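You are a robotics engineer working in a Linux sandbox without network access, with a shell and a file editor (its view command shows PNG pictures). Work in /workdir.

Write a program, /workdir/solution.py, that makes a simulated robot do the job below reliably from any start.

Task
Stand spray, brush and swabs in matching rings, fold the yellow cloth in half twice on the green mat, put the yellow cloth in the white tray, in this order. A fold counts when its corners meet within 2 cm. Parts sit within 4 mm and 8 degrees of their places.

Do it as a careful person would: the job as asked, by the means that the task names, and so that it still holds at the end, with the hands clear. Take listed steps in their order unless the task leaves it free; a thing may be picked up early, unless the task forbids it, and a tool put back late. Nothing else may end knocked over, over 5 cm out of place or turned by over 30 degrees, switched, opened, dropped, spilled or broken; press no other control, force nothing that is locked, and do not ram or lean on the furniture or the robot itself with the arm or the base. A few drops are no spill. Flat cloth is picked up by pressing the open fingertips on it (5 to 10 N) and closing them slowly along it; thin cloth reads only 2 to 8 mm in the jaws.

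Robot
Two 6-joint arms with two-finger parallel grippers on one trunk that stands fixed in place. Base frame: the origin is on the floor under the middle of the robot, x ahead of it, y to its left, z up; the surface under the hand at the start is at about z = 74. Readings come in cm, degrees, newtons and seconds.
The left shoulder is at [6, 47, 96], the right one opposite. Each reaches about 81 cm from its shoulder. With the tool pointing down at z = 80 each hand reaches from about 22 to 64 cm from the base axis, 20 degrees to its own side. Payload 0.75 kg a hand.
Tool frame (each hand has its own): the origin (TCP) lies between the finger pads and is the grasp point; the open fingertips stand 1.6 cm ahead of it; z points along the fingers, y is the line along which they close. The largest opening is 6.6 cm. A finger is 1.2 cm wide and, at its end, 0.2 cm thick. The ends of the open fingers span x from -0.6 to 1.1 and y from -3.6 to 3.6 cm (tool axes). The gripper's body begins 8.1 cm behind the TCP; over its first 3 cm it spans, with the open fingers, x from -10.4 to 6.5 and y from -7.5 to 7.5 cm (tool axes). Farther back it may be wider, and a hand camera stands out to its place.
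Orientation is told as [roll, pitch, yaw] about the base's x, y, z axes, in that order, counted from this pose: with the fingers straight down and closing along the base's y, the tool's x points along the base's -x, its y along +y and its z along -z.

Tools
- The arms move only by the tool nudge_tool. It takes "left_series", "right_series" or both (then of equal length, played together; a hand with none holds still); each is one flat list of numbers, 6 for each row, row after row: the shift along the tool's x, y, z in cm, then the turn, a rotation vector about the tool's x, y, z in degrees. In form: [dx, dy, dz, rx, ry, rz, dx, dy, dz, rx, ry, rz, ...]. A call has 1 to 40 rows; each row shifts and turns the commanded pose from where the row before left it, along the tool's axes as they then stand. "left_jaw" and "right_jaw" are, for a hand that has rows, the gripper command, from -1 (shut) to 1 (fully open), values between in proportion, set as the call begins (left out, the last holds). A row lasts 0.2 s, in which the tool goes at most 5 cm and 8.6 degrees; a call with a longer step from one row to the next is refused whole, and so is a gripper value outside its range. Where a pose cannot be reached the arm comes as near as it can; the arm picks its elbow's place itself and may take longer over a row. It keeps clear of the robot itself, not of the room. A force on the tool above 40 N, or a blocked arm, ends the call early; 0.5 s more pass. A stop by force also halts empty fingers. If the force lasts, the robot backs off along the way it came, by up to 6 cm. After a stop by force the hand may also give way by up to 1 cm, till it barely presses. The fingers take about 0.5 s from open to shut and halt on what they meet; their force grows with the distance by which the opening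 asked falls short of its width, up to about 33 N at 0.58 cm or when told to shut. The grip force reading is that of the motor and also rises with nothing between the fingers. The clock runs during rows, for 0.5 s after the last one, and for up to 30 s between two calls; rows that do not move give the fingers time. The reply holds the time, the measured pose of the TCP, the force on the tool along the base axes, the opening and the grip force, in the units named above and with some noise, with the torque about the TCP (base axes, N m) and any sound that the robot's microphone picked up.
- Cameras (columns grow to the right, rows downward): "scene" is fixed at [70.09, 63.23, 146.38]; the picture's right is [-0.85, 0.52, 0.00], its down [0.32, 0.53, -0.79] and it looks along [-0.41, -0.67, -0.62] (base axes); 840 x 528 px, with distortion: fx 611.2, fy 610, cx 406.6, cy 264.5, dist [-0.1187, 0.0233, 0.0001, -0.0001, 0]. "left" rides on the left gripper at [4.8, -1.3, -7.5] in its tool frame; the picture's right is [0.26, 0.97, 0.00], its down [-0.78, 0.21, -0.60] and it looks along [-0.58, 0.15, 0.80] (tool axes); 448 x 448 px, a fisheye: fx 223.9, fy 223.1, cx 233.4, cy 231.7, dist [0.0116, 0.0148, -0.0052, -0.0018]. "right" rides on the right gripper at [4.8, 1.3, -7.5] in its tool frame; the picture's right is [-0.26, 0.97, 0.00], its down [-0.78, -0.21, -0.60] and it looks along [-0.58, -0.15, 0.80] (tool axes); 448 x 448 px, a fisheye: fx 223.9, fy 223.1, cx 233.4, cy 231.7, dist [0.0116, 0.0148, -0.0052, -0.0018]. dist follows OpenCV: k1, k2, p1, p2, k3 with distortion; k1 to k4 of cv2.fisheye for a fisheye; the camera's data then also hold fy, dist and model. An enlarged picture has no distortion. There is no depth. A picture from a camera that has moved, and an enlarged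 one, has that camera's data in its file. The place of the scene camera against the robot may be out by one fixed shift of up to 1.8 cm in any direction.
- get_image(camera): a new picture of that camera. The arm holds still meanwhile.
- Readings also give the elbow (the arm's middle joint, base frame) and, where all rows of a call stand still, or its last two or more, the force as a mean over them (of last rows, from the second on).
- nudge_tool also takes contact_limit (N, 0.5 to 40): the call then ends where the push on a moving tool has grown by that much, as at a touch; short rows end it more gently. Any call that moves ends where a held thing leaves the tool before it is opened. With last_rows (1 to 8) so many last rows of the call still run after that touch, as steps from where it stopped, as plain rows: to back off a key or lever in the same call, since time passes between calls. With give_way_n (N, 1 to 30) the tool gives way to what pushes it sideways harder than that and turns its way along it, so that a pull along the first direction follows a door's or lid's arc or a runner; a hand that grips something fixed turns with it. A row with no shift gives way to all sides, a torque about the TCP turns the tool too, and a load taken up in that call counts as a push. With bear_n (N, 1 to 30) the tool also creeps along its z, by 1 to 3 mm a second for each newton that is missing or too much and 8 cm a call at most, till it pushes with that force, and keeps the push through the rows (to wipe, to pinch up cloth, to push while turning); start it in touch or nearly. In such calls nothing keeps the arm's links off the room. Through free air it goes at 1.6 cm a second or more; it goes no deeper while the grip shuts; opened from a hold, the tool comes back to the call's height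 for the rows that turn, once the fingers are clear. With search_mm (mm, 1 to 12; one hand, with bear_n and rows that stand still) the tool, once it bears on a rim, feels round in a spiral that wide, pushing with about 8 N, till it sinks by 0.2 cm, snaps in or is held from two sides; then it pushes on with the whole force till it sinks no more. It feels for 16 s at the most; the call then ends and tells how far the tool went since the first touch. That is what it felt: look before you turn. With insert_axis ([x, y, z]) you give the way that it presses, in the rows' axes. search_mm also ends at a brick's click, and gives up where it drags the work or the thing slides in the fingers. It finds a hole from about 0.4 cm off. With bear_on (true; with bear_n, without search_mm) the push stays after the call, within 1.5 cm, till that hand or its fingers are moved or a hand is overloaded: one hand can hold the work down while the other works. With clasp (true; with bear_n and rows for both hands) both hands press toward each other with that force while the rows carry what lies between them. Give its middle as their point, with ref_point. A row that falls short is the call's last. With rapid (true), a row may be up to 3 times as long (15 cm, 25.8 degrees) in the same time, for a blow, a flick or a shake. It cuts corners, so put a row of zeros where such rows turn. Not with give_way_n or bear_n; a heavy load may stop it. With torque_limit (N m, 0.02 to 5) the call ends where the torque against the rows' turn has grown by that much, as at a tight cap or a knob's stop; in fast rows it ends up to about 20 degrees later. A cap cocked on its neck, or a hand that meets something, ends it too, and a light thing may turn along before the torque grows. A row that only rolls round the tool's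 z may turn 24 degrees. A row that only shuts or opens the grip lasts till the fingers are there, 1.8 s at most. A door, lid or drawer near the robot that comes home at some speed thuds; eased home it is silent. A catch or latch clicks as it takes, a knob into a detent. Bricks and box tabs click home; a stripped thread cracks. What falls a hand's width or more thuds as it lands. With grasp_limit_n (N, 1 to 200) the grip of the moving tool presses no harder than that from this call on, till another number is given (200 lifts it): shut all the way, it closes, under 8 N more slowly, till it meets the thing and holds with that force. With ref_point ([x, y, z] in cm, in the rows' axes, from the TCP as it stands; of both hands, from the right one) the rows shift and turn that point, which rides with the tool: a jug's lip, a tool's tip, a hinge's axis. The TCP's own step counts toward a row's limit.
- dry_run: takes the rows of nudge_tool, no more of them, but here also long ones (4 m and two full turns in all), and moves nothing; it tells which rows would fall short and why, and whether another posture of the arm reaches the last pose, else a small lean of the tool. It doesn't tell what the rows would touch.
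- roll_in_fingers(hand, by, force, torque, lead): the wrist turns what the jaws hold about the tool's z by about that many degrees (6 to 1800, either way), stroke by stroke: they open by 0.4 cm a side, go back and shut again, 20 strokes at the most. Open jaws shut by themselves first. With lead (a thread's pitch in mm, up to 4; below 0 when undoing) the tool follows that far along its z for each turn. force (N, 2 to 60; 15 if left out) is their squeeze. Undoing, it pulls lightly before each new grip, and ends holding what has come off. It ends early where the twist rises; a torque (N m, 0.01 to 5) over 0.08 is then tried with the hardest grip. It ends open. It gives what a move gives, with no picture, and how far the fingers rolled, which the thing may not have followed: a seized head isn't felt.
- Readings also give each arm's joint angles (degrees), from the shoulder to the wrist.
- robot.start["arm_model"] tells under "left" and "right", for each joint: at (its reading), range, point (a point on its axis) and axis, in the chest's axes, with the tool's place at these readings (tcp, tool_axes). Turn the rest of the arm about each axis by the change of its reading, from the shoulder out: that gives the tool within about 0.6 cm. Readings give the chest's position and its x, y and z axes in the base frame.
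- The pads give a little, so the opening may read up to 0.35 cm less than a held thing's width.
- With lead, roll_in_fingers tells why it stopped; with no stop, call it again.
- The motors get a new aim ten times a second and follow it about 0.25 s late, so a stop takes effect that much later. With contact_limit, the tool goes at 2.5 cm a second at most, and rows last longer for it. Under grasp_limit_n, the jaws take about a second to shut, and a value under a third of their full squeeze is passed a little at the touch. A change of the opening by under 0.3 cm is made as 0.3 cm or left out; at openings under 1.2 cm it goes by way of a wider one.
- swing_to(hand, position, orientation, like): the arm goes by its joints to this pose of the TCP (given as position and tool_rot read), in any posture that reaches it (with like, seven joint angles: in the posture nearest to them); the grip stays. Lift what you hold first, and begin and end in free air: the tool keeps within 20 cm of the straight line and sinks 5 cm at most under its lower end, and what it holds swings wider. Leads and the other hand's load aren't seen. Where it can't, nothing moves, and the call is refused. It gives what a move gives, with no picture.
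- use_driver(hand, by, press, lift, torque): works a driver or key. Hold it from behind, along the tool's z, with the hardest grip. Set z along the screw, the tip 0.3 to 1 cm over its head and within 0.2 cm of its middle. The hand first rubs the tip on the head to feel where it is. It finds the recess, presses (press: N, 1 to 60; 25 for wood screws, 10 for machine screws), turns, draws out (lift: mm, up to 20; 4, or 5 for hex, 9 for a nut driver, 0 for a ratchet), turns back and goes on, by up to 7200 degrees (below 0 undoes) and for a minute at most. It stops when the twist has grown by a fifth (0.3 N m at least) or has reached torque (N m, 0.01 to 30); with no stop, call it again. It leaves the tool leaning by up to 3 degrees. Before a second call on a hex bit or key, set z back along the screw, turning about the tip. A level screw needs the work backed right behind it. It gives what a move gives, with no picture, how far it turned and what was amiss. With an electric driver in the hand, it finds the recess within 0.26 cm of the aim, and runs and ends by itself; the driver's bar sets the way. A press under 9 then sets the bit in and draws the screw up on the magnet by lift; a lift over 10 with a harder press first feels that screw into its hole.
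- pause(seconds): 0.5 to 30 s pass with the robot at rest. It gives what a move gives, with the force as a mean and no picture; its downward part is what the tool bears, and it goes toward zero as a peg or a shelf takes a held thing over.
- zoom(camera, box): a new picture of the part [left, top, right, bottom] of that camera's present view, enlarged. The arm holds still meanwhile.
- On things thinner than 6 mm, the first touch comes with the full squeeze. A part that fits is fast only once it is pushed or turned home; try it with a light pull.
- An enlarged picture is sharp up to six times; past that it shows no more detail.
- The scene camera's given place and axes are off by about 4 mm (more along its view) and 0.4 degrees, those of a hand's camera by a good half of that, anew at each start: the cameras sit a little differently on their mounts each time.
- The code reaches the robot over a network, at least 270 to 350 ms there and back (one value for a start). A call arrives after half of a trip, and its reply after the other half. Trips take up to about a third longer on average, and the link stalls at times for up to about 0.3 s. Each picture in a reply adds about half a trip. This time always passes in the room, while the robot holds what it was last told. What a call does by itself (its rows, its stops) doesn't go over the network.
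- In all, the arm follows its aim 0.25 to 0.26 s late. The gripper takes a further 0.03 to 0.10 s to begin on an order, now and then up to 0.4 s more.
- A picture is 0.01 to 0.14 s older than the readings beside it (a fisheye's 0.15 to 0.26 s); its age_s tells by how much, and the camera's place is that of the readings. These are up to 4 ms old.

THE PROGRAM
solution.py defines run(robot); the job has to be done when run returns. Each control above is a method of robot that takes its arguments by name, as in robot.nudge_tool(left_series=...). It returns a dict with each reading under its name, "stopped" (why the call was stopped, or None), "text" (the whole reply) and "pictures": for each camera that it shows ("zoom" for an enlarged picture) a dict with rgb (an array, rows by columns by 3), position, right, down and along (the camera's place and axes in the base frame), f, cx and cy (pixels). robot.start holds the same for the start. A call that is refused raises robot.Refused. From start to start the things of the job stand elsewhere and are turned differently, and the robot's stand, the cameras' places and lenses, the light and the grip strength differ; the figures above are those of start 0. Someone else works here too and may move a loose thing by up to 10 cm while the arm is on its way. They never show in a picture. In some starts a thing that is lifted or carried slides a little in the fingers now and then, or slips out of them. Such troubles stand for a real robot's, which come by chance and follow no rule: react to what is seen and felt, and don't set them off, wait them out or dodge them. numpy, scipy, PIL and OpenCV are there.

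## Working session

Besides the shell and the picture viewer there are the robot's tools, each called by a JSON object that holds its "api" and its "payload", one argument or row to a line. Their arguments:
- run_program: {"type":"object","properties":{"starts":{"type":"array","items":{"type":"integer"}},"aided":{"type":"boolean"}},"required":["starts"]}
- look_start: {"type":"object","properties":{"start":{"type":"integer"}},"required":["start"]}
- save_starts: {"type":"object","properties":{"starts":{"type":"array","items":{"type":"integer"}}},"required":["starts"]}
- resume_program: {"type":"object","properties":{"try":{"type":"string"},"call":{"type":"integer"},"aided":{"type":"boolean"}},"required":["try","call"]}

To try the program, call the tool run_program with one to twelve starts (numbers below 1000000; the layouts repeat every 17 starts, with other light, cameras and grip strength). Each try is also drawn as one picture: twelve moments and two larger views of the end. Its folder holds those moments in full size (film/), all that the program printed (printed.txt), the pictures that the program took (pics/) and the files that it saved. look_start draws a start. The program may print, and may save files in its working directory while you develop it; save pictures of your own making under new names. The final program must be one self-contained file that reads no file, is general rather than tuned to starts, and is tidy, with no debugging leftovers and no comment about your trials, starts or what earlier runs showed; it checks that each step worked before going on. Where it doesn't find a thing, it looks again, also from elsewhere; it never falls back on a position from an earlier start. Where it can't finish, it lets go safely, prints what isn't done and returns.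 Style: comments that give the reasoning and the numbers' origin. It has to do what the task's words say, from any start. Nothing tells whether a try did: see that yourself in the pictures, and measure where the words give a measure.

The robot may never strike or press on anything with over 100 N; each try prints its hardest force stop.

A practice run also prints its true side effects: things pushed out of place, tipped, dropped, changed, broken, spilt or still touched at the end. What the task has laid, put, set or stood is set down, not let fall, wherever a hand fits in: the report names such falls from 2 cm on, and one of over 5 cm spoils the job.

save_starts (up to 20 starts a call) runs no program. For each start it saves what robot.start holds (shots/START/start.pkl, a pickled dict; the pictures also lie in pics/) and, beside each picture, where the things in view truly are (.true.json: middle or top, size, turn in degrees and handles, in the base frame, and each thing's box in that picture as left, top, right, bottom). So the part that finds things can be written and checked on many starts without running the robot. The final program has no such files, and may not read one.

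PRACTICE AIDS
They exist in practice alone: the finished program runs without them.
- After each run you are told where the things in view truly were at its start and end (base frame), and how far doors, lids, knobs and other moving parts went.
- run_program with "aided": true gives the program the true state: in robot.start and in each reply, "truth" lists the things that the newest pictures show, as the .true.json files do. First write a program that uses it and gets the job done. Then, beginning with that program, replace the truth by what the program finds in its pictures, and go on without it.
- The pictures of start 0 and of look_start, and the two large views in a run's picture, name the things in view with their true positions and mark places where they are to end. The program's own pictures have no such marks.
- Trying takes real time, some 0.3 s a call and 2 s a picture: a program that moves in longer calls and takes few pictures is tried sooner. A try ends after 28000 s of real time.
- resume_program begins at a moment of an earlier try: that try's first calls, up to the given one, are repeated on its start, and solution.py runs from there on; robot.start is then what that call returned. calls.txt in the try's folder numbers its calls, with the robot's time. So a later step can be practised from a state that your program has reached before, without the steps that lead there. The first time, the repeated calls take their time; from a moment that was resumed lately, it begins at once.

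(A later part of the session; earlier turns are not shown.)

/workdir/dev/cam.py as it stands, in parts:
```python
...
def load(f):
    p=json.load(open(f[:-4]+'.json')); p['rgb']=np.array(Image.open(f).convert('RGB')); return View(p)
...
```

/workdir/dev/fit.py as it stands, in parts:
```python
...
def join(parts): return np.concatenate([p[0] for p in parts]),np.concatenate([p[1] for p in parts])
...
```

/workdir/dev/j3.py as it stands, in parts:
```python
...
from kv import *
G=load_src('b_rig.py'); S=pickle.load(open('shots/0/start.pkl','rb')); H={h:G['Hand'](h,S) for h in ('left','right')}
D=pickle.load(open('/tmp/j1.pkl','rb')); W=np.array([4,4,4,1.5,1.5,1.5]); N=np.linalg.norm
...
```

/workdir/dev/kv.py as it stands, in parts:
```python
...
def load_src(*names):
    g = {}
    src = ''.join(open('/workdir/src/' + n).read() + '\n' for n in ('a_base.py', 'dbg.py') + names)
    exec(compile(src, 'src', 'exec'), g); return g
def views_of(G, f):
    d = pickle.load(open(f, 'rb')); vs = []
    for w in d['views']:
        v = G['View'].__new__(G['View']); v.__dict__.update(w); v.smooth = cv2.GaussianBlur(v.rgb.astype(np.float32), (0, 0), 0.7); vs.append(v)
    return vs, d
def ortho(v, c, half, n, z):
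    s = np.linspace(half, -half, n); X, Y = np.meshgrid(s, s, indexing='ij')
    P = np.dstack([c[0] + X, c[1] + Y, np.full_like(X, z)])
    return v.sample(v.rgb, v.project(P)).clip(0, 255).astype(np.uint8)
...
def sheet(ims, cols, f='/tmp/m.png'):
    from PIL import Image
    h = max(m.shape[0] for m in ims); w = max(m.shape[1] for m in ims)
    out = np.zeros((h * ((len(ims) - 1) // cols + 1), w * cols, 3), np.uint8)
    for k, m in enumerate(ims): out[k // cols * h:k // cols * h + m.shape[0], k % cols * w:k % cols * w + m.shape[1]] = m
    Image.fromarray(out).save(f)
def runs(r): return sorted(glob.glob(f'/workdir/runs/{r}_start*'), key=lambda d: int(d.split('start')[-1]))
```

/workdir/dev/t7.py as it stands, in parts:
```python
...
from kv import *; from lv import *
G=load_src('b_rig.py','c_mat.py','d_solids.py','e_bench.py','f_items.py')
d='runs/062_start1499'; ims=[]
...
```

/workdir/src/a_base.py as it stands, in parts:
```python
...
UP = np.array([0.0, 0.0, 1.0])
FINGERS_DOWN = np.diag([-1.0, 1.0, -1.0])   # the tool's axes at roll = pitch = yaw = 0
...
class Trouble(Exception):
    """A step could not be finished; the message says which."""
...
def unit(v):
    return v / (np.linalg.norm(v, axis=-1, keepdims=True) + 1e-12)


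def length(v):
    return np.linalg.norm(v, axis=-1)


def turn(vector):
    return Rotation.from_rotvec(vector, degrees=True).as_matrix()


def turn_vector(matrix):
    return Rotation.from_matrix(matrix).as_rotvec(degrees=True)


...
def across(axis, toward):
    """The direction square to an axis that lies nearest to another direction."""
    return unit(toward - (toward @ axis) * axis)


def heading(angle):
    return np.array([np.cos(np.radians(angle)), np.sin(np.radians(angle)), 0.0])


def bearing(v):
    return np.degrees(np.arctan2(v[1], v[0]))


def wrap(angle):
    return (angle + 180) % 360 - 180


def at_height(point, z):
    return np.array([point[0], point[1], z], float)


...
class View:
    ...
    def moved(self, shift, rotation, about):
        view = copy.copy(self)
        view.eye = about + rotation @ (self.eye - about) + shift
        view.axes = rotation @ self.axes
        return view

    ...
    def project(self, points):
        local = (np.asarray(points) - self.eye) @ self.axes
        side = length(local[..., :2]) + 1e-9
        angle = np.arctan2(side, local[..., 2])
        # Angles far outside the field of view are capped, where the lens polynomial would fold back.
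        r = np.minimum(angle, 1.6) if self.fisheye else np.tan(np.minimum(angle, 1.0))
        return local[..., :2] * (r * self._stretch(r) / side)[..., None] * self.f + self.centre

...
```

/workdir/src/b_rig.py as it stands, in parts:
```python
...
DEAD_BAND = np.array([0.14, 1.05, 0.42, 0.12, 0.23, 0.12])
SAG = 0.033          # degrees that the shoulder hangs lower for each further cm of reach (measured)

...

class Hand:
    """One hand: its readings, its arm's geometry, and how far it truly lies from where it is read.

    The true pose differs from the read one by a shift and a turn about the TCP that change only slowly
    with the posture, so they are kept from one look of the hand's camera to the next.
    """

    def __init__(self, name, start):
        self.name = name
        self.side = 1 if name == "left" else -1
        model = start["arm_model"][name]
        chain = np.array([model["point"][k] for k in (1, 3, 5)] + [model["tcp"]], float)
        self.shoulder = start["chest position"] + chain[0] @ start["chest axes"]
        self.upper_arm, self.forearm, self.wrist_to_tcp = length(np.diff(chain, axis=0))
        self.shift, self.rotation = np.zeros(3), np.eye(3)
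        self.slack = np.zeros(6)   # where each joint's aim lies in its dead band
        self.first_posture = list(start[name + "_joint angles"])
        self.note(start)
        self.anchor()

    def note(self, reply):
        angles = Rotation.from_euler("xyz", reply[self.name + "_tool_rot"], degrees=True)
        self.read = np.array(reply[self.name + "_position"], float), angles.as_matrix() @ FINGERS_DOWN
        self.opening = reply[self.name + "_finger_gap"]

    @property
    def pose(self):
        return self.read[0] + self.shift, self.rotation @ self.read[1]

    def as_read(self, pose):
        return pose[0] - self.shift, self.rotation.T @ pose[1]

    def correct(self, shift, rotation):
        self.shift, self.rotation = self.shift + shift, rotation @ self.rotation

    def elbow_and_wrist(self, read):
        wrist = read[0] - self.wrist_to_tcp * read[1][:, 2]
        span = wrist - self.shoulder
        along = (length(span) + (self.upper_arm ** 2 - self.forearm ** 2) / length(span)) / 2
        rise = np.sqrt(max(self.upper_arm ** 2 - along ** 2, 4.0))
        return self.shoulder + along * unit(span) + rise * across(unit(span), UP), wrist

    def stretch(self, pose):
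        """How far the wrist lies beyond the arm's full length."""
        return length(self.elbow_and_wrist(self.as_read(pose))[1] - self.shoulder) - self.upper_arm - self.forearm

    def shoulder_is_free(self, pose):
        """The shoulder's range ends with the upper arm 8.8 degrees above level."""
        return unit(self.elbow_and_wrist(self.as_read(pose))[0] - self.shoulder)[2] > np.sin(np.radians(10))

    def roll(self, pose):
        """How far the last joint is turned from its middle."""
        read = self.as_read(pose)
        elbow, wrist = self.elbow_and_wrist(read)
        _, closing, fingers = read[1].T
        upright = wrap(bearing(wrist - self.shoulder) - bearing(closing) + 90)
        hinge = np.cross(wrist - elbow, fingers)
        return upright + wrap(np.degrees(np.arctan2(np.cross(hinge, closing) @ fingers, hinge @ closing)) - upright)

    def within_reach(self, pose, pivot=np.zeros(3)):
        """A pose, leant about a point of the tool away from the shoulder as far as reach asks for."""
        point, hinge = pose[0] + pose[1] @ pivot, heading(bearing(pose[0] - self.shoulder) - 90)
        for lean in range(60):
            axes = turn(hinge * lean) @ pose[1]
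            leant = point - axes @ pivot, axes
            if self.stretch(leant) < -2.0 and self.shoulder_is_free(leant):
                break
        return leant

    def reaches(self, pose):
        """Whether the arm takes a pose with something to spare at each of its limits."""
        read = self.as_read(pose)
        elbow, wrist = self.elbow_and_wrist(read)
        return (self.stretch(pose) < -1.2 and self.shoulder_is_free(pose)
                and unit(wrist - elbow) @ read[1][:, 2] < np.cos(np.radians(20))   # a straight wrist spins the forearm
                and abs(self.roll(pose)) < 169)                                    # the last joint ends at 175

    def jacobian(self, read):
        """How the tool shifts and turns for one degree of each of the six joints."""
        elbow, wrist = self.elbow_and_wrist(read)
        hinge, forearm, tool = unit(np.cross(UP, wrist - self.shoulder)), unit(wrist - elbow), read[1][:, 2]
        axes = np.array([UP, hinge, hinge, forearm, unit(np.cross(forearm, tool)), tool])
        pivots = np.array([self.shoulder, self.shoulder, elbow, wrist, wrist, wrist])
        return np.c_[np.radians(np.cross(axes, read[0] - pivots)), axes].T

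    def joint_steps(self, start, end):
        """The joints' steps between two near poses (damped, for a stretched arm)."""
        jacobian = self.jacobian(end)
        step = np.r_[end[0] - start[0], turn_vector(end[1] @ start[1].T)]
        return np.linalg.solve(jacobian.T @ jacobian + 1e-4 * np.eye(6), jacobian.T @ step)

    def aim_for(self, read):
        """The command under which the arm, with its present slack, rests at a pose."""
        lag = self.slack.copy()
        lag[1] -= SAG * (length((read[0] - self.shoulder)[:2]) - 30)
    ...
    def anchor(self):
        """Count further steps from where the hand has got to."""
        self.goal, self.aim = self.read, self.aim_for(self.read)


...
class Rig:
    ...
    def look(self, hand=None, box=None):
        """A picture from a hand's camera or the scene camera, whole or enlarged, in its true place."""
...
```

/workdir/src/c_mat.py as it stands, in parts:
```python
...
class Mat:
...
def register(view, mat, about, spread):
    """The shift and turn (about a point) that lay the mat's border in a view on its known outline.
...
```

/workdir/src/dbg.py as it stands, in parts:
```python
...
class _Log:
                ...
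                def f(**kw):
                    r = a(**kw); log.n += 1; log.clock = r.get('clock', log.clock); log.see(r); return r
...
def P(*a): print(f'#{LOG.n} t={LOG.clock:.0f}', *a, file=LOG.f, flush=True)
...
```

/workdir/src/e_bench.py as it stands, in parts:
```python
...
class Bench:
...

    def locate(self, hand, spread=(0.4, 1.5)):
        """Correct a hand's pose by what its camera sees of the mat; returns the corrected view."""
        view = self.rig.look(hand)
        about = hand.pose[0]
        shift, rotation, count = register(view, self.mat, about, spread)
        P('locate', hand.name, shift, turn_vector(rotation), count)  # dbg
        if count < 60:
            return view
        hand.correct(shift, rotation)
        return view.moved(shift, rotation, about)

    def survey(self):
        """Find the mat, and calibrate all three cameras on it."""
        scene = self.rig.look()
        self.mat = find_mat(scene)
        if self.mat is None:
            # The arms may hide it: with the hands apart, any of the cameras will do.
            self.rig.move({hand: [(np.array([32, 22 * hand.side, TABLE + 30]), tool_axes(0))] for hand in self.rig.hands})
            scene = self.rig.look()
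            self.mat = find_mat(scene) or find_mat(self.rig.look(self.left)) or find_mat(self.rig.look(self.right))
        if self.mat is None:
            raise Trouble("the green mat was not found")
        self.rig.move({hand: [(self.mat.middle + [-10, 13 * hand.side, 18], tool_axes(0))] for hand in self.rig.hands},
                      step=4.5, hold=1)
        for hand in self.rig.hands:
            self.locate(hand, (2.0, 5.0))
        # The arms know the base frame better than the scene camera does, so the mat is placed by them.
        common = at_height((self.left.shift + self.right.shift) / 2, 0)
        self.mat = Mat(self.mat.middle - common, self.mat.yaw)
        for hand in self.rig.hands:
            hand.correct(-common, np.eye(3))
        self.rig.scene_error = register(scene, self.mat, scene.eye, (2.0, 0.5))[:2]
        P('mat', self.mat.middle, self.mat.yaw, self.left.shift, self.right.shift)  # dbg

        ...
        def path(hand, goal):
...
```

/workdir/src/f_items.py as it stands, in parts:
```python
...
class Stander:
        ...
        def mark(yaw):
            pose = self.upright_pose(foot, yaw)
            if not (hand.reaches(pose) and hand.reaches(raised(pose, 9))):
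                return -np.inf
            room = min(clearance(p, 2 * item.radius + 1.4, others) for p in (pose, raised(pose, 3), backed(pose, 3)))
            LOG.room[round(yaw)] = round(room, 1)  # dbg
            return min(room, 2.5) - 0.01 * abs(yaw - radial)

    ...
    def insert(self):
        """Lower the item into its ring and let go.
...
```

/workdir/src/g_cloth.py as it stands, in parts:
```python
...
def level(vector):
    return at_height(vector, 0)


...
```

```bash
cd /workdir/src; cp -r ../src ../dev/src_064; python3 - <<'EOF'
p='b_rig.py'; s=open(p).read()
a=s.index('class Hand:'); b=s.index('    def jacobian(self, read):')
s=s[:a]+'''class Hand:
    """One hand: its readings, its arm's geometry, and how far it truly lies from where it is read.

    Most of that error comes from the joints' zero marks, which are off by a few degrees. These offsets are
    learnt from what the hand's camera sees. The rest is kept as it is from one look to the next.
    """

    def __init__(self, name, start):
        self.name = name
        self.side = 1 if name == "left" else -1
        model = start["arm_model"][name]
        chain = np.array([model["point"][k] for k in (1, 3, 5)] + [model["tcp"]], float)
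        self.shoulder = start["chest position"] + chain[0] @ start["chest axes"]
        self.upper_arm, self.forearm, self.wrist_to_tcp = length(np.diff(chain, axis=0))
        self.offsets, self.rest = np.zeros(9), np.zeros(6)   # of six joints and the arm's base; a shift and a turn
        self.knowledge, self.evidence = np.diag(OFFSET_SPREAD ** -2), np.zeros(9)   # their normal equations
        self.slack = np.zeros(6)   # where each joint's aim lies in its dead band
        self.first_posture = list(start[name + "_joint angles"])
        self.note(start)
        self.anchor()

    def note(self, reply):
        angles = Rotation.from_euler("xyz", reply[self.name + "_tool_rot"], degrees=True)
        self.read = np.array(reply[self.name + "_position"], float), angles.as_matrix() @ FINGERS_DOWN
        self.opening = reply[self.name + "_finger_gap"]
        self.correct()

    def influence(self, read):
        return np.c_[self.jacobian(read), np.eye(6, 3)]

    def error(self, read):
        """The shift, and the turn about the TCP, from a read pose to the true one."""
        error = self.influence(read) @ self.offsets + self.rest
        return error[:3], turn(error[3:])

    def correct(self, shift=np.zeros(3), rotation=np.eye(3), learn=False):
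        """Move the true pose. With `learn`, all of it has been measured, and it tells about the joints."""
        influence, known = self.influence(self.read), self.error(self.read)
        self.shift, self.rotation = known[0] + shift, rotation @ known[1]
        self.pose = self.read[0] + self.shift, self.rotation @ self.read[1]
        error = np.r_[self.shift, turn_vector(self.rotation)]
        if learn:
            weighted = influence.T / LOOK_SPREAD ** 2
            self.knowledge, self.evidence = self.knowledge + weighted @ influence, self.evidence + weighted @ error
            self.offsets = np.linalg.solve(self.knowledge, self.evidence)
        self.rest = error - influence @ self.offsets

    def as_read(self, pose):
        shift, rotation = self.shift, self.rotation
        for _ in range(2):
            shift, rotation = self.error((pose[0] - shift, rotation.T @ pose[1]))
        return pose[0] - shift, rotation.T @ pose[1]

    def elbow_and_wrist(self, read):
        wrist = read[0] - self.wrist_to_tcp * read[1][:, 2]
        span = wrist - self.shoulder
        along = (length(span) + (self.upper_arm ** 2 - self.forearm ** 2) / length(span)) / 2
        rise = np.sqrt(max(self.upper_arm ** 2 - along ** 2, 4.0))
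        return self.shoulder + along * unit(span) + rise * across(unit(span), UP), wrist

    def spans(self, elbow, wrist, spare):
        """Whether the arm has so many cm of its length left. The shoulder's range ends 8.8 degrees above level."""
        return (length(wrist - self.shoulder) < self.upper_arm + self.forearm - spare
                and unit(elbow - self.shoulder)[2] > np.sin(np.radians(10)))

    def within_reach(self, pose, pivot=np.zeros(3)):
        """A pose, leant about a point of the tool away from the shoulder as far as reach asks for."""
        point, hinge = pose[0] + pose[1] @ pivot, heading(bearing(pose[0] - self.shoulder) - 90)
        for lean in range(60):
            axes = turn(hinge * lean) @ pose[1]
            leant = point - axes @ pivot, axes
            if self.spans(*self.elbow_and_wrist(self.as_read(leant)), 2.0):
                break
        return leant

    def reaches(self, pose):
        """Whether the arm takes a pose with something to spare at each of its limits."""
        read = self.as_read(pose)
        elbow, wrist = self.elbow_and_wrist(read)
        _, closing, fingers = read[1].T
        # The last joint's turn, counted on from that of an upright tool so that it doesn't wrap round.
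        upright, hinge = wrap(bearing(wrist - self.shoulder) - bearing(closing) + 90), np.cross(wrist - elbow, fingers)
        roll = upright + wrap(np.degrees(np.arctan2(np.cross(hinge, closing) @ fingers, hinge @ closing)) - upright)
        return (self.spans(elbow, wrist, 1.2) and abs(roll) < 169                 # that joint ends at 175
                and unit(wrist - elbow) @ fingers < np.cos(np.radians(20)))       # a straight wrist spins the forearm

'''+s[b:]
s=s.replace('''SAG = 0.033 ''','''# How far the joints' zero marks (degrees) and the arm's base (cm) may be off, and how well one look places the hand.
OFFSET_SPREAD = np.array([1, 1, 1, 3, 3, 3, 0.5, 0.5, 0.5])
LOOK_SPREAD = np.repeat([0.25, 0.7], 3)
SAG = 0.033 ''')
open(p,'w').write(s)
p='e_bench.py'; s=open(p).read()
a=s.index('    def locate(self'); b=s.index('    def survey')
s=s[:a]+'''    def locate(self, hand):
        """Correct a hand's pose by what its camera sees of the mat; returns the corrected view."""
        view, about = self.rig.look(hand), hand.pose[0]
        near, far = (register(view, self.mat, about, spread) for spread in ((0.4, 1.5), (1.0, 4.0)))
        # A large correction needs much of the border to bear it out; 100 points take two sides or more.
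        shift, rotation, count = far if far[2] > max(1.15 * near[2], 100) else near
        P('locate', hand.name, shift, turn_vector(rotation), 'FAR' * (count != near[2]), count)  # dbg
        if count < 60:
            return view
        hand.correct(shift, rotation, learn=count > 100)
        return view.moved(shift, rotation, about)

'''+s[b:]
a=s.index("        for hand in self.rig.hands:\n            self.locate(hand, (2.0"); b=s.index("        self.rig.scene_error =")
s=s[:a]+'''        errors = [register(self.rig.look(hand), self.mat, hand.pose[0], (2.0, 5.0)) for hand in self.rig.hands]
        if min(count for _, _, count in errors) < 60:
            raise Trouble("the hands' cameras don't show the green mat")
        # The arms know the base frame better than the scene camera does, so the mat is placed by them.
        common = at_height((errors[0][0] + errors[1][0]) / 2, 0)
        self.mat = Mat(self.mat.middle - common, self.mat.yaw)
        for hand, (shift, rotation, _) in zip(self.rig.hands, errors):
            hand.correct(shift - common, rotation, learn=True)
        P('survey', [e[2] for e in errors], self.left.offsets, self.right.offsets)  # dbg
'''+s[b:]
open(p,'w').write(s)
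EOF
grep -n "\.stretch\|shoulder_is_free\|\.roll(" *.py | grep -v "^x_\|np.roll"; cd ..; grep -h "locate" runs/064_start*/out.txt | awk -F'[# ]' '$2<7{print $NF}' | sort -n | head -3; grep -E "lips|SEE|DRAG1|NIP" runs/064_start100017/out.txt runs/064_start100018/out.txt -h | cut -c1-110
```

```text
232
238
263
#88 t=146 SEE 1 [33.36 32.85] [48.62  4.61] 4.5
#96 t=171 NIP left 4.4 0.13 0.23
#96 t=171 NIP right 4.4 0.32 0.25
#105 t=192 SEE 2 [16.72 32.24] [38.22  4.66] 1.5
#109 t=197   lips left [-0.5 -0.3] [-0.   0.  -0.5 -0.3]
#113 t=201   lips right [-0.5  2.5] [-0.1  0.1 -1.7 -1.5]
#162 t=282 SEE 4 [16.9  16.67] [38.72 13.56] 1.8
#88 t=143 SEE 1 [33.04 32.91] [48.53  8.02] -1.1
#97 t=168 NIP left 4.4 -0.01 0.28
#97 t=168 NIP right 4.4 0.04 0.19
#106 t=189 SEE 2 [17.53 33.1 ] [37.73  5.07] -2.0
#110 t=193   lips left [0.4 0.2] [-0.2  0.2  0.2 -0.6]
#114 t=197   lips right [0.5 4.5] [0.  0.  1.7 1.8]
#114 t=197 DRAG1 r[-0. -4.]
#125 t=218 SEE 2 [16.45 33.71] [36.03  4.52] -5.1
#129 t=222   lips left [-1.6  0.6] [1.6 0.1 0.1 0.1]
#133 t=226   lips right [-1.6 -0.2] [-0.1  0.3 -3.  -4. ]
#133 t=226 DRAG1 l[2.4 0.7] r[2.4 0. ]
#145 t=246 SEE 2 [16.14 32.5 ] [36.88  5.37] -3.4
#149 t=249   lips left [0.3 1. ] [-0.2  0.1 -0.1 -0.3]
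#153 t=253   lips right [-1.1 -0.1] [-0.3  0.3 -4.9 -6.3]
#190 t=311 SEE 4 [16.67 17.92] [38.38 14.32] -4.3
```

```bash
cd /workdir; cat > /tmp/q.py <<'EOF'
import sys; sys.path.insert(0,'/workdir/dev')
from kv import *
G=load_src('b_rig.py','c_mat.py','d_solids.py','e_bench.py','f_items.py','g_cloth.py')
ims=[]
for s,ks in ((100017,[0]),(100018,[0,1,2])):
  fs=sorted(glob.glob(f'runs/064_start{s}/keep_*_see.pkl')); gs=sorted(glob.glob(f'runs/064_start{s}/keep_*_lip_right.pkl'))
  for k in ks:
    vs,d=views_of(G,fs[k+1]); c=np.array([38,4.]); m=ortho(vs[1],c,21,330,74.5); m2=ortho(vs[2],c,21,330,74.5)
    (v,),e=views_of(G,gs[k]); 
    for p in d['truth']['own_corners']: mark(m,c,21,p,(255,0,0))
    ims.append(np.concatenate([m,m2,cv2.resize(v.rgb,(330,330))]))
sheet(ims,4)
EOF
python3 /tmp/q.py
```

```text
(no output)
```

View /tmp/m.png

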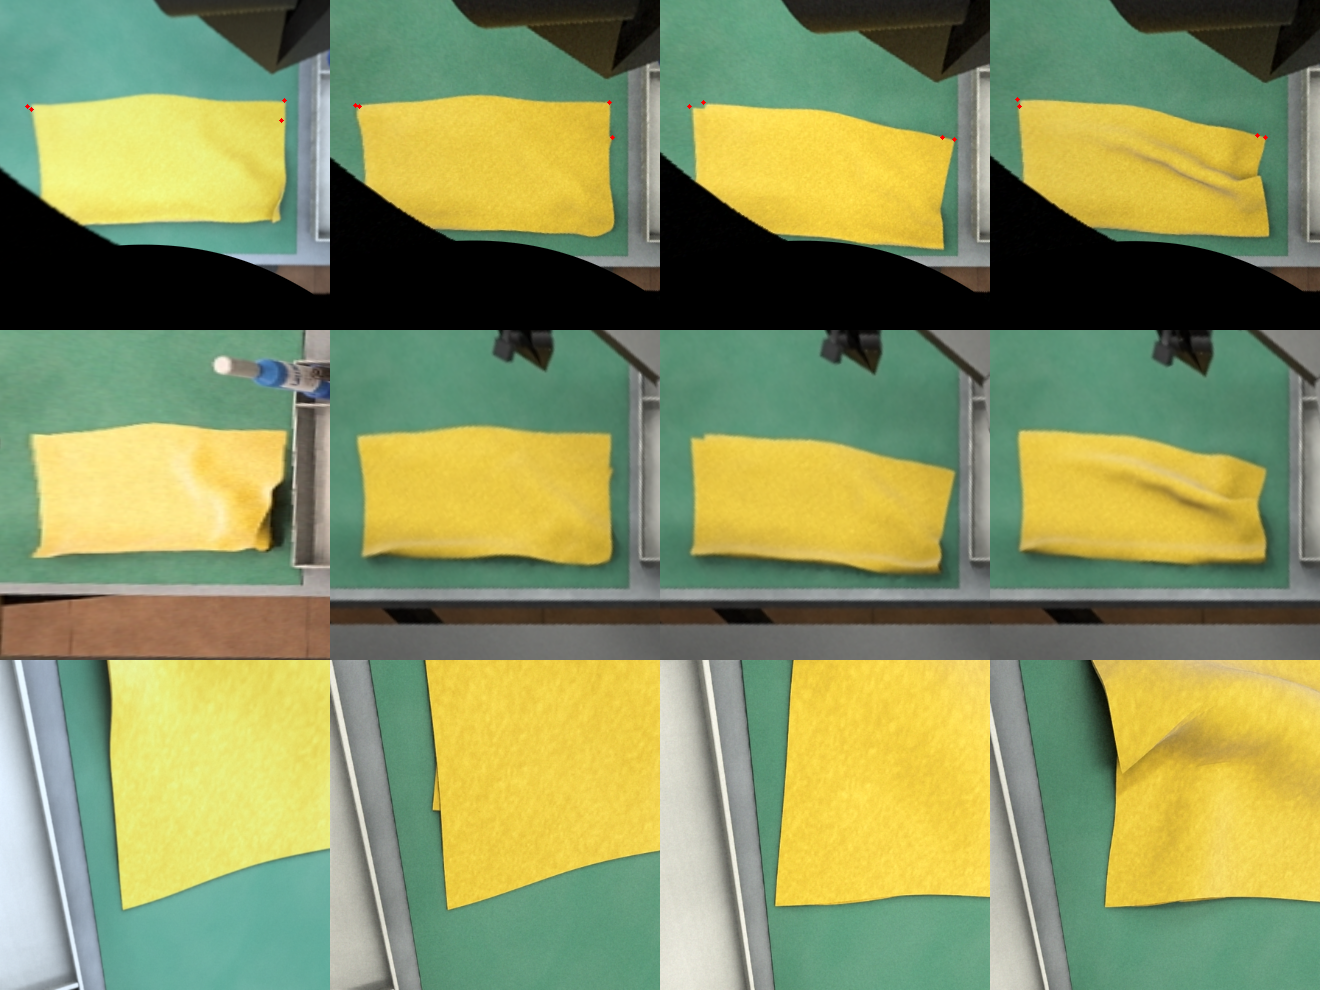

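```bash
cd /workdir; cat > dev/s4.py <<'EOF'
import glob,re,sys,numpy as np
for r in sys.argv[1:]:
  for d in sorted(glob.glob(f'runs/{r}_start*'),key=lambda d:int(d.split('start')[1])):
    T=open(d+'/out.txt').read(); f=lambda p:re.findall(p,T); arr=lambda s:np.array(s.split(),float)
    if not f('lips'): continue
    see=f(r'SEE 1 \[[^\]]*\] \[([^\]]*)\] (\S+)')[0]; st={h:x for h,*x in f(r'stance (\w)\w+ (\S+) (\S+) (\S+)')}
    nips=' '.join(f"{h}{b}/{g}" for h,b,g in f(r'NIP (\w)\w+ \S+ (\S+) (\S+)'))
    L=[arr(x) for x in f(r'lips \w+ \[([^\]]*)\]')]
    print(r,d.split('start')[1],arr(see[0]).round(0),see[1],'L',st['l'][0],st['l'][2],'R',*st['r'],nips,'q',L[0][1],L[1][1])
EOF
python3 dev/s4.py 048 057 064
```

```text
048 100003 [44. 11.] 5.5 L 1.3 0 R 1.3 7.2 0  q 0.0 0.0
048 100004 [45.  7.] 3.0 L 1.3 0 R 1.3 2.9 0  q 0.0 0.0
048 100005 [45.  7.] 6.7 L 1.3 0 R 1.3 3.9 0  q 0.0 0.0
048 100006 [48.  8.] 7.6 L 1.3 0 R 1.3 3.7 2  q 0.0 0.0
048 100007 [45.  6.] 3.8 L 1.3 0 R 1.3 1.6 0  q 0.0 0.0
048 100008 [46.  6.] 4.6 L 1.3 0 R 1.3 2.5 0  q 0.0 0.0
048 100009 [46.  1.] 1.5 L 1.3 0 R 1.3 6.1 0  q 0.0 0.0
048 100010 [45.  6.] 4.1 L 1.3 0 R 2.2 1.4 0  q 0.0 0.0
048 100011 [45.  7.] 4.8 L 1.3 0 R 1.3 3.1 0  q 0.0 0.0
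048 100012 [46. 10.] -0.4 L 1.3 0 R 1.3 5.8 0  q 0.0 0.0
048 100013 [50. -1.] 5.7 L 1.3 0 R 1.3 2.8 0  q 0.0 0.0
057 1293 [45. 10.] -0.8 L 1.3 0 R 1.3 8.0 0 l0.78/0.23 r-0.54/0.27 q -2.6 3.3
057 1311 [50. -1.] 6.3 L 1.3 0 R 1.3 6.0 0 l0.35/0.25 r0.15/0.23 q -0.3 0.0
057 1329 [44.  7.] 5.2 L 1.3 0 R 1.3 6.0 0 l-0.67/0.21 r0.07/0.24 q 0.0 -0.1
057 1347 [47.  6.] 3.0 L 1.3 0 R 1.3 7.9 0 l-0.73/0.26 r0.1/0.22 q 2.8 0.0
057 1365 [48. -3.] 9.0 L 1.3 0 R 1.3 5.5 0 l-0.62/0.21 r-0.06/0.21 q 2.9 0.0
057 1383 [49.  5.] 5.5 L 1.3 0 R 1.3 4.2 0 l0.25/0.27 r0.31/0.22 q 0.0 0.3
057 1401 [48.  8.] 0.0 L 1.3 0 R 1.3 5.9 0 l0.21/0.23 r-0.67/0.25 q 0.2 2.8
057 1419 [45.  6.] 3.5 L 1.3 0 R 1.3 5.3 0 l0.25/0.27 r-0.03/0.22 q 0.0 0.0
057 1437 [44. 11.] 5.2 L 1.3 0 R 1.3 8.4 0 l-0.72/0.27 r0.64/0.27 q 2.9 -0.2
057 1455 [45.  8.] 3.4 L 1.3 0 R 1.3 5.9 0 l-0.52/0.26 r0.1/0.21 q -0.2 0.1
057 1473 [45.  8.] 7.0 L 1.3 0 R 1.3 5.9 0 l0.54/0.25 r-0.39/0.27 q 0.1 3.1
057 1491 [48.  8.] 7.8 L 1.3 0 R 1.3 5.9 0 l-0.62/0.27 r0.5/0.23 q 2.9 -0.1
064 100015 [47.  6.] 2.8 L 1.3 0 R 1.3 6.1 0 l0.07/0.23 r0.02/0.26 q 0.0 0.0
064 100016 [48. -3.] 9.7 L 1.3 0 R 1.3 2.5 0 l0.01/0.2 r-0.01/0.3 q -0.1 0.0
064 100017 [49.  5.] 4.5 L 1.3 0 R 3.1 1.5 0 l0.13/0.23 r0.32/0.25 q -0.3 2.5
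064 100018 [49.  8.] -1.1 L 1.3 0 R 1.3 3.5 0 l-0.01/0.28 r0.04/0.19 q 0.2 4.5
064 100019 [45.  6.] 3.0 L 1.3 0 R 1.3 2.2 0 l0.11/0.26 r0.05/0.2 q -0.2 0.0
064 100020 [44. 11.] 4.2 L 1.3 0 R 1.3 7.1 0 l0.05/0.27 r0.08/0.23 q 0.0 0.1
064 100021 [45.  8.] 3.0 L 1.3 0 R 1.3 3.2 0 l-0.02/0.29 r-0.03/0.21 q 0.0 0.1
064 100022 [45.  7.] 5.5 L 1.3 0 R 1.3 3.4 0 l-0.02/0.27 r-0.09/0.23 q 0.0 0.2
064 100023 [49.  8.] 7.2 L 1.3 0 R 1.3 3.3 2 l-0.18/0.26 r0.55/0.0 r0.62/0.24 q 0.0 -2.8
064 100024 [45.  6.] 4.5 L 1.3 0 R 1.3 1.7 0 l0.01/0.22 r0.12/0.27 q -0.3 -0.0
064 100025 [46.  6.] 5.1 L 1.3 0 R 1.3 2.1 0 l-0.18/0.26 r-0.04/0.18 q -0.2 0.5
064 100026 [45.  0.] 0.0 L 1.3 0 R 1.3 6.2 0 l-0.04/0.26 r-0.01/0.22 q -0.3 0.1
```

```bash
cd /workdir; cat > /tmp/q.py <<'EOF'
import sys; sys.path.insert(0,'/workdir/dev')
from kv import *
G=load_src('b_rig.py','c_mat.py','d_solids.py','e_bench.py','f_items.py','g_cloth.py'); unit=G['unit']
ims=[]
for d in runs('064'):
  vs,e=views_of(G,sorted(glob.glob(d+'/keep_*_see.pkl'))[0]); T=np.array(e['truth']['own_corners']); line=d[-6:]
  for h,(i,j) in (('left',(0,3)),('right',(1,2))):
    (v,),_=views_of(G,sorted(glob.glob(d+f'/keep_*_hover1_{h}.pkl'))[0]); al=unit(T[j]-T[i]); c=T.mean(0)
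    E=[G['outermost'](v,T[k]+[0,0,.1],unit(T[k]-c),2.0) for k in (i,j)]
    line+=' | %s %s'%(h[0],[None if x is None else float(((x-T[k])@al).round(2)) for x,k in zip(E,(i,j))])
    if d[-2:] in ('17','18','23') and h=='right':
        m=v.rgb.copy(); m[v.blocked>0]//=2
        for x in E: cv2.circle(m,tuple(v.project(x).astype(int).tolist()),3,(255,0,0),1)
        ims.append(m)
  print(line)
sheet(ims,3)
EOF
python3 /tmp/q.py; sed -n '/^#9[0-9]/p' runs/064_start100018/out.txt | cut -c1-120; ls runs/064_start100018/film
```

```text
100015 | l [0.48, -0.07] | r [0.2, 0.1]
100016 | l [0.19, -0.32] | r [0.16, -0.2]
100017 | l [0.48, -0.01] | r [0.21, -0.26]
100018 | l [-0.09, -0.29] | r [0.1, -0.3]
100019 | l [0.17, -0.34] | r [-0.05, -0.22]
100020 | l [-0.19, -0.54] | r [-0.0, -0.4]
100021 | l [0.33, 0.23] | r [0.45, 0.15]
100022 | l [0.19, -0.01] | r [0.29, 0.09]
100023 | l [0.34, 0.24] | r [0.03, -0.05]
100024 | l [0.23, -0.05] | r [0.45, 0.27]
100025 | l [-0.08, -0.33] | r [0.3, -0.05]
100026 | l [-0.16, -0.66] | r [-0.25, -0.65]
#90 t=149 locate left [ 0.03 -0.15  0.1 ] [-0.43 -0.31  0.41] 351
#91 t=149 locate right [-0.07  0.29 -0.15] [-0.13  0.56 -0.02] 286
#91 t=149   stance left 1.3 28.9 0
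#91 t=149   stance right 1.3 3.5 0
#93 t=156   touch left 0 [-0.01 -0.08 -0.17] [-6.3, 2.3, 12.4]
#93 t=156   touch right 0 [ 0.04 -0.12 -0.26] [-3.5, -3.1, 11.3]
#97 t=168 NIP left 4.4 -0.01 0.28
#97 t=168 NIP right 4.4 0.04 0.19
00_0s.png
01_22s.png
02_57s.png
03_90s.png
04_121s.png
05_175s.png
06_228s.png
07_272s.png
08_308s.png
09_338s.png
10_364s.png
11_390s.png
```

View /tmp/m.png

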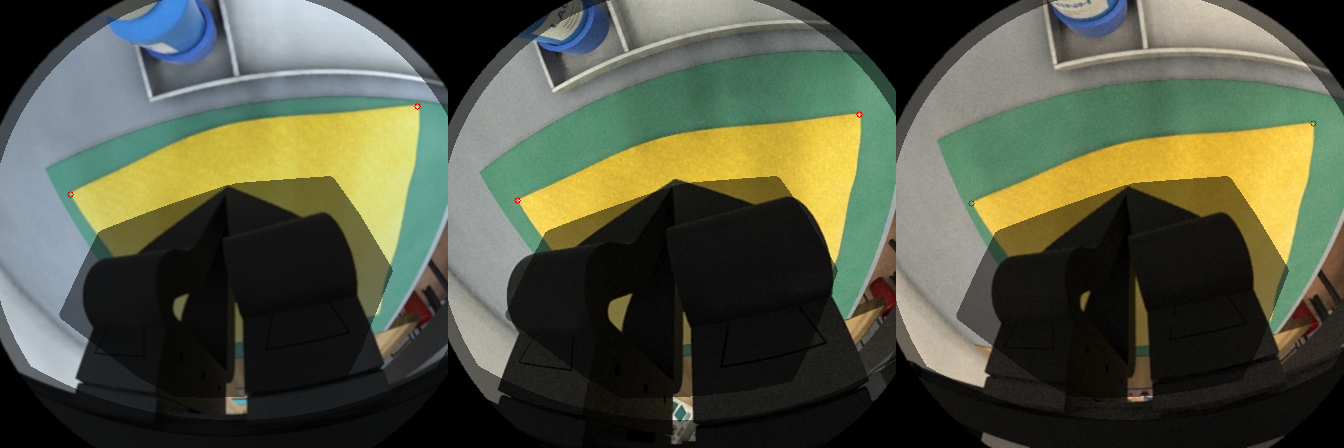

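```bash
cd /workdir; for d in runs/064_start*; do echo -n "${d##*start} "; grep -E "PINCHED|touch right" $d/out.txt | grep -B1 PINCHED | cut -d' ' -f3- | sed 's/ *touch right//; s/PINCHED//; s/\] \[.*/]/' | grep -v "^--" | tr '\n' ' '; echo; done; grep -E "TOP|  top|EVEN|GRIPPED|TRAY|text|well" runs/064_start100026/out.txt | tail -12 | cut -c1-200
```

```text
100015  -20 [0.32 0.22 0.15]  -20 0.23 d 2.2  0 [0.29 0.25 0.03]  0 0.3 d 1.5 
100016  -18 [0.26 0.04 0.32]  -18 0.23 d 2.0  0 [-0.02  0.19  0.41]  0 0.4 d 1.5 
100017  -24 [0.24 0.6  0.72]  -24 0.38 d 2.4  0 [ 0.34 -0.06 -0.11]  0 0.35 d 1.2 
100018  -26 [0.1  0.08 0.05]  -26 0.22 d 1.9  0 [0.19 0.21 0.25]  0 0.22 d 1.5 
100019  -24 [0.34 0.43 0.54]  -24 0.2 d 2.3  0 [ 0.2   0.11 -0.11]  0 0.2 d 1.4 
100020  -22 [0.12 0.5  0.72]  -22 0.23 d 2.2  0 [0.31 0.23 0.49]  0 0.34 d 1.5 
100021  -20 [0.35 0.48 0.82]  -20 0.2 d 2.4  0 [0.4  0.1  0.17]  0 0.18 d 1.4 
100022 
100023  -20 [0.17 0.5  0.71]  -20 0.22 d 2.3  0 [0.31 0.13 0.57]  0 0.33 d 1.4 
100024  -20 [0.3  0.68 0.9 ]  -20 0.0 d 2.5  -20 [0.19 0.46 0.76]  -20 0.0 d 2.3  -20 [0.32 0.46 0.7 ]  -20 0.2 d 2.4  0 [0.12 0.31 0.43]  0 0.34 d 1.6 
100025  -20 [0.45 0.44 0.4 ]  -20 0.18 d 2.4  0 [0.12 0.29 0.37]  0 0.23 d 1.6 
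100026  -16 [ 0.23  0.04 -0.04]  -16 0.2 d 2.0  0 [0.13 0.22 0.34]  0 0.86 d 1.5 
#179 t=305 TOP a [ 0.1 -0.5 -1.1] b [-0.6  0.3  0.1] z [0.3 0.5] max 1.4 c0 [45.3 15.3 74.3]
#179 t=305 EVEN [ 1.2 -0.3  1.1]
#198 t=338 GRIPPED a [ 0.1 -0.6 -1.3] b [-0.6  0.3  0. ] z [0.4 0.5] max 1.6 c0 [45.3 15.3 74.3]
#204 t=356 TRAY a [-0.  -0.7 -1.9] b [-0.6  0.2  0.4] z [0.4 0.5] max 2.2 c0 [ 45.1 -26.6  74.5]
#204 t=356 well [-0.23 -0.28] top 77.7 tray moved [0.77 0.22]
#211 t=363 TOP a [-0.  -0.7 -1.9] b [-0.6  0.2  0.4] z [0.4 0.5] max 2.2 c0 [ 45.1 -26.6  74.5]
#211 t=363 EVEN [ 2.1 -0.4  2. ]
#216 t=377    text: None ['right hand out of reach, approached as far as the arm can: row 2 (row 2: joint 6 at its end (1 is at the shoulder); short by 0.3 cm and 0.0 degrees)']
#217 t=378    text: None ['right hand out of reach, approached as far as the arm can: row 1 (row 1: joint 6 at its end (1 is at the shoulder); short by 0.2 cm and 0.0 degrees)']
#218 t=379    text: None ['right hand out of reach, approached as far as the arm can: row 1 (row 1: joint 6 at its end (1 is at the shoulder); short by 0.2 cm and 0.0 degrees)']
#223 t=385 TOP a [-0.1 -0.7 -1.9] b [-0.6  0.4  0.6] z [0.4 0.4] max 2.2 c0 [ 45.3 -26.4  74.5]
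#223 t=385 EVEN [ 2.1 -0.6  2.1]
```

```bash
cd /workdir; cat > /tmp/q.py <<'EOF'
import sys; sys.path.insert(0,'/workdir/dev')
from kv import *
np.set_printoptions(precision=1,suppress=True,linewidth=200)
print(pickle.load(open('shots/0/start.pkl','rb'))['arm_model']['right']['range'])
for s,lo,hi in ((100026,211,221),):
    L=pickle.load(open(f'runs/064_start{s}/log.pkl','rb'))
    for c in L['calls']:
        if lo<=c['n']<=hi and c['right']['moved']: r=c['right']; print(c['n'],r['read'][0],r['read'][1][:,2].round(2),np.array(r['joints']),r['F'])
EOF
python3 /tmp/q.py; sed -n '/^#21[2-9]/p' runs/064_start100026/out.txt | grep -v text | cut -c1-120; grep -B1 "text" runs/064_start100023/out.txt | cut -c1-170
```

```text
[[-175.0, 175.0], [-104.0, 70.0], [0.0, 0.0], [2.0, 178.0], [-175.0, 175.0], [-105.0, 126.0], [-175.0, 175.0]]
212 [ 42.3 -31.4  81. ] [ 0.6  0.3 -0.8] [  20.9   15.4    0.   138.9  161.4   15.  -165.6] [1.3, 1.3, 2.5]
214 [ 42.4 -31.6  76.6] [ 0.6  0.3 -0.8] [  21.4   24.7    0.   137.6  171.3   21.1 -175.7] [-2.6, -1.7, 2.8]
215 [ 42.6 -31.4  76.5] [ 0.6  0.3 -0.8] [  21.4   25.3    0.   137.4  171.3   22.1 -175.9] [-4.0, -0.8, 4.3]
216 [ 42.6 -31.3  76.5] [ 0.6  0.3 -0.8] [  21.6   25.3    0.   137.2  171.5   22.  -175.7] [-3.4, -3.4, 4.3]
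217 [ 42.7 -31.2  76.5] [ 0.6  0.3 -0.8] [  21.7   25.4    0.   137.1  171.5   22.  -175.7] [-4.4, -3.8, 6.2]
218 [ 42.7 -31.2  76.5] [ 0.6  0.3 -0.8] [  21.7   25.4    0.   136.9  171.5   21.8 -175.6] [-4.5, -4.1, 5.1]
219 [ 43.5 -32.   79.3] [ 0.6  0.3 -0.8] [  19.7   19.8    0.   137.   165.    16.9 -171. ] [3.8, 1.0, -5.1]
220 [ 51.9 -21.2  90.5] [-0. -0. -1.] [29.3 39.2  0.  60.6  0.1 81.7 26.3] [-6.3, -4.8, -1.8]
#213 t=370 locate right [0.02 0.17 0.27] [ 1.78 -1.06  0.17] 100
#215 t=376   touch right 40 [ 0.48  0.18 -0.16] [-4.0, -0.8, 4.3]
#216 t=377   dragged [ 0.3 -1.1]
#217 t=378   dragged [ 0.4 -1. ]
#218 t=379   dragged [ 0.4 -1. ]
#100 t=163   stance right 1.3 3.2 0
#102 t=170    text: None ['right hand out of reach, approached as far as the arm can: row 4 (row 4: joint 2 at its end (1 is at the shoulder); short by 0.0 cm and 0.0 deg
--
#102 t=170   touch right 0 [0.5  0.41 0.55] [2.0, 0.5, 8.9]
#103 t=175    text: stopped in row 1 (right hand): the held thing left the tool; the commanded pose is now the measured one ['stopped in row 1 (right hand): the held thin
#104 t=178    text: None ['right hand out of reach, approached as far as the arm can: row 10 (row 10: joint 2 at its end (1 is at the shoulder); short by 0.0 cm and 0.0 d
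--
#109 t=185   stance right 1.3 3.3 2
#111 t=191    text: None ['right hand out of reach, approached as far as the arm can: row 4 (row 4: joint 2 at its end (1 is at the shoulder); short by 0.0 cm and 0.0 deg
#111 t=191   touch right 2 [0.58 0.35 0.62] [-0.8, -0.5, 6.0]
#112 t=196    text: None ['right hand out of reach, approached as far as the arm can: row 9 (row 9: joint 2 at its end (1 is at the shoulder); short by 0.0 cm and 0.0 deg
```

```bash
cd /workdir; sed -n '94,102p' runs/064_start100018/calls.txt | cut -c1-200; ls runs/064_start100018 | grep -v "^keep\|^dbg"; cat src/z_cloth.py; cat src/x_nip.py
```

```text
94 164.6 s nudge_tool
95 166.0 s nudge_tool
96 167.2 s nudge_tool
97 168.5 s nudge_tool
98 172.5 s nudge_tool
99 174.6 s nudge_tool
100 180.5 s nudge_tool
101 182.6 s nudge_tool
102 184.7 s nudge_tool
calls.txt
film
film.png
log.pkl
out.txt
pics
printed.txt
solution.py
V = dict(bias=np.zeros(2))
def run(robot):
    robot = LOG.wrap(robot)
    bench = Bench(robot); f = Folder(bench); rig = bench.rig
    try:
        bench.survey()
        bench.find_tray()
        f.first_fold(); f.second_fold(); f.put_in_tray()
    except Trouble as trouble:
        P('Trouble', trouble)
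    except Exception:
        import traceback; P('Error', traceback.format_exc()[-900:].replace('\n', ' '))
    LOG.save()
V = dict(bias=(0, 0), inset=1.3, force=8)
def run(robot):
    global NIP
    robot = LOG.wrap(robot)
    rng = np.random.default_rng(START)
    try:
        bench = Bench(robot); bench.survey(); bench.find_tray()
        F = Folder(bench); rig = bench.rig; hands = rig.hands
        off = level(bench.mat.middle - np.array(LOG.truth['green mat_top']['top']))
        P('off', off)
        for n, k in enumerate((15, 11, 7, 3)):
            NIP = (3.75, 4.4, 5.1)[(VAR + n) % 3]
            bias = rng.uniform(-0.75, 0.75, 2)
            C0 = CORNERS(rig) + off; a = unit(level(C0[2] + C0[3] - C0[0] - C0[1])); a = unit(np.cross(C0[3] - C0[2], UP))
            def stance(hand, side, b, err):
                node = C0[side[1]] - a * (k * 1.794 - b) - err
                return F.nip_stance(hand, np.array([node - a, node + a]), node + np.cross(UP, a) * hand.side * 0.1)
            views = F.hover([stance(h, s, b, 0) for h, s, b in zip(hands, SIDES, bias)], NIP, 7.0, shut=True)
            errs = [tips_error(v, h.pose) for v, h in zip(views, hands)]
            touches = [stance(h, s, b, e) for h, s, b, e in zip(hands, SIDES, bias, errs)]
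            F.press(touches, NIP, V['force']); F.gather(touches, V['force']); F.lift(touches, 1.5); F.shift(touches, -a * 2.5, hold=2)
            C = CORNERS(rig) + off
            for t, side, b, e in zip(touches, SIDES, bias, errs):
                P('RES', n, t.hand.name[0], NIP, round(b + t.miss, 2), 'gap', t.hand.opening, 'far', round((C[side[1]] - t.point - e) @ a - k * 1.794, 2), 'drawn', ((C - C0)[side] @ a).round(1), 'lean', t.lean)
            F.let_go(touches)
    except Exception as e:
        import traceback; P('Error', traceback.format_exc()[-700:].replace('\n', ' '))
    finally:
        LOG.save()
```

```bash
cd /workdir; cat > solution.py <<'EOF'
import numpy as np
def run(robot):
    def look(tag):
        robot.get_image(camera='right'); r=robot.zoom(camera='scene',box=[130,130,480,350]); r=robot.get_image(camera='scene')
        print(tag,[t['own_corners'] for t in r['truth'] if 'own_corners' in t],r['left_position'],r['right_position'],r['left_finger_gap'],r['right_finger_gap'])
    look('nip')
    for n in (3,11):
        s=[0,0,-1,0,0,0]*n; robot.nudge_tool(left_series=s,right_series=s); look(n)
EOF
```

```text
(no output)
```

{"api": "resume_program", "payload": {
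  "try": "runs/064_start100018",
  "call": 97,
  "aided": true
}}

```text
start 100018: the program crashed; ended at 170 s after 3 calls; force stops 0; side effects: polish cloth is still touched; picture: runs/065_start100018/film.png
truly, at the start (base frame, cm): screen spray middle [67.1, -28.9, 79.6], turned -89.0 degrees; dust brush middle [61.1, -39.8, 78.2], turned 88.0 degrees; swab tube middle [60.5, -25.8, 78.0], turned -92.0 degrees; yellow cloth middle [49.2, 7.8, 74.3], its own corners [[32.6, 24.6, 74.3], [32.7, -7.7, 74.3], [65.0, -8.3, 74.3], [64.9, 24.0, 74.3]], 100% lying open; green mat top [47.3, 8.0, 74.2], turned 90.0 degrees; white tray top [39.1, -25.0, 74.4], turned 90.0 degrees; battery cell middle [38.8, -43.0, 75.5], turned 90.0 degrees; battery cell middle [42.8, -43.0, 75.5], turned 90.0 degrees; battery cell middle [34.8, -43.0, 75.5], turned -90.0 degrees; battery cell middle [46.8, -43.0, 75.5], turned -90.0 degrees; cell rest middle [44.8, -43.0, 74.5], turned -90.0 degrees; battery cell middle [50.8, -43.0, 75.5], turned -90.0 degrees; battery cell middle [54.8, -43.0, 75.5], turned 90.0 degrees; white tray middle [41.8, -25.0, 75.7], turned -90.0 degrees; lower battery shell middle [44.8, -64.0, 74.6], turned -90.0 degrees; upper battery shell middle [56.3, -64.0, 74.7], turned -90.0 degrees
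truly, at the end (base frame, cm): screen spray middle [51.9, -18.6, 80.0], turned -60.0 degrees; dust brush middle [52.0, -25.3, 78.6], turned 126.0 degrees; swab tube middle [51.9, -31.3, 78.4], turned -124.0 degrees; yellow cloth middle [49.9, 7.7, 74.6], its own corners [[35.0, 24.5, 74.3], [35.6, -7.8, 74.3], [64.1, -8.4, 74.3], [63.9, 24.0, 74.3]], 92% lying open; green mat top [47.3, 8.0, 74.2], turned 90.0 degrees; white tray top [39.1, -25.0, 74.4], turned 90.0 degrees; white tray middle [41.8, -25.0, 75.7], turned -90.0 degrees; battery cell middle [46.8, -43.0, 75.5], turned -90.0 degrees; battery cell middle [50.8, -43.0, 75.5], turned -90.0 degrees; cell rest middle [44.8, -43.0, 74.5], turned -90.0 degrees; battery cell middle [42.8, -43.0, 75.5], turned 90.0 degrees; battery cell middle [54.8, -43.0, 75.5], turned 90.0 degrees; port board middle [48.8, 58.8, 75.6], turned -90.0 degrees; battery cell middle [38.8, -43.0, 75.5], turned 90.0 degrees; battery cell middle [34.8, -43.0, 75.5], turned -90.0 degrees; module rest middle [53.3, 63.0, 74.7], turned -90.0 degrees
Traceback (most recent call last):
  File "solution.py", line 6, in run
    look('nip')
    ~~~~^^^^^^^
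  File "solution.py", line 5, in look
    print(tag,[t['own_corners'] for t in r['truth'] if 'own_corners' in t],r['left_position'],r['right_position'],r['left_finger_gap'],r['right_finger_gap'])
                                                                           ~^^^^^^^^^^^^^^^^^
KeyError: 'left_position'
```

```bash
cd /workdir; cat > solution.py <<'EOF'
import numpy as np
def run(robot):
    def look(tag,q):
        robot.get_image(camera='right'); r=robot.zoom(camera='scene',box=[230,130,580,350]); r=robot.get_image(camera='scene')
        print(tag,[t['own_corners'] for t in r['truth'] if 'own_corners' in t],q['left_position'],q['right_position'],q['left_finger_gap'],q['right_finger_gap'])
    look('nip',robot.start)
    for n in (3,12):
        s=[0,0,-1,0,0,0]*n; look(n,robot.nudge_tool(left_series=s,right_series=s))
EOF
```

```text
(no output)
```

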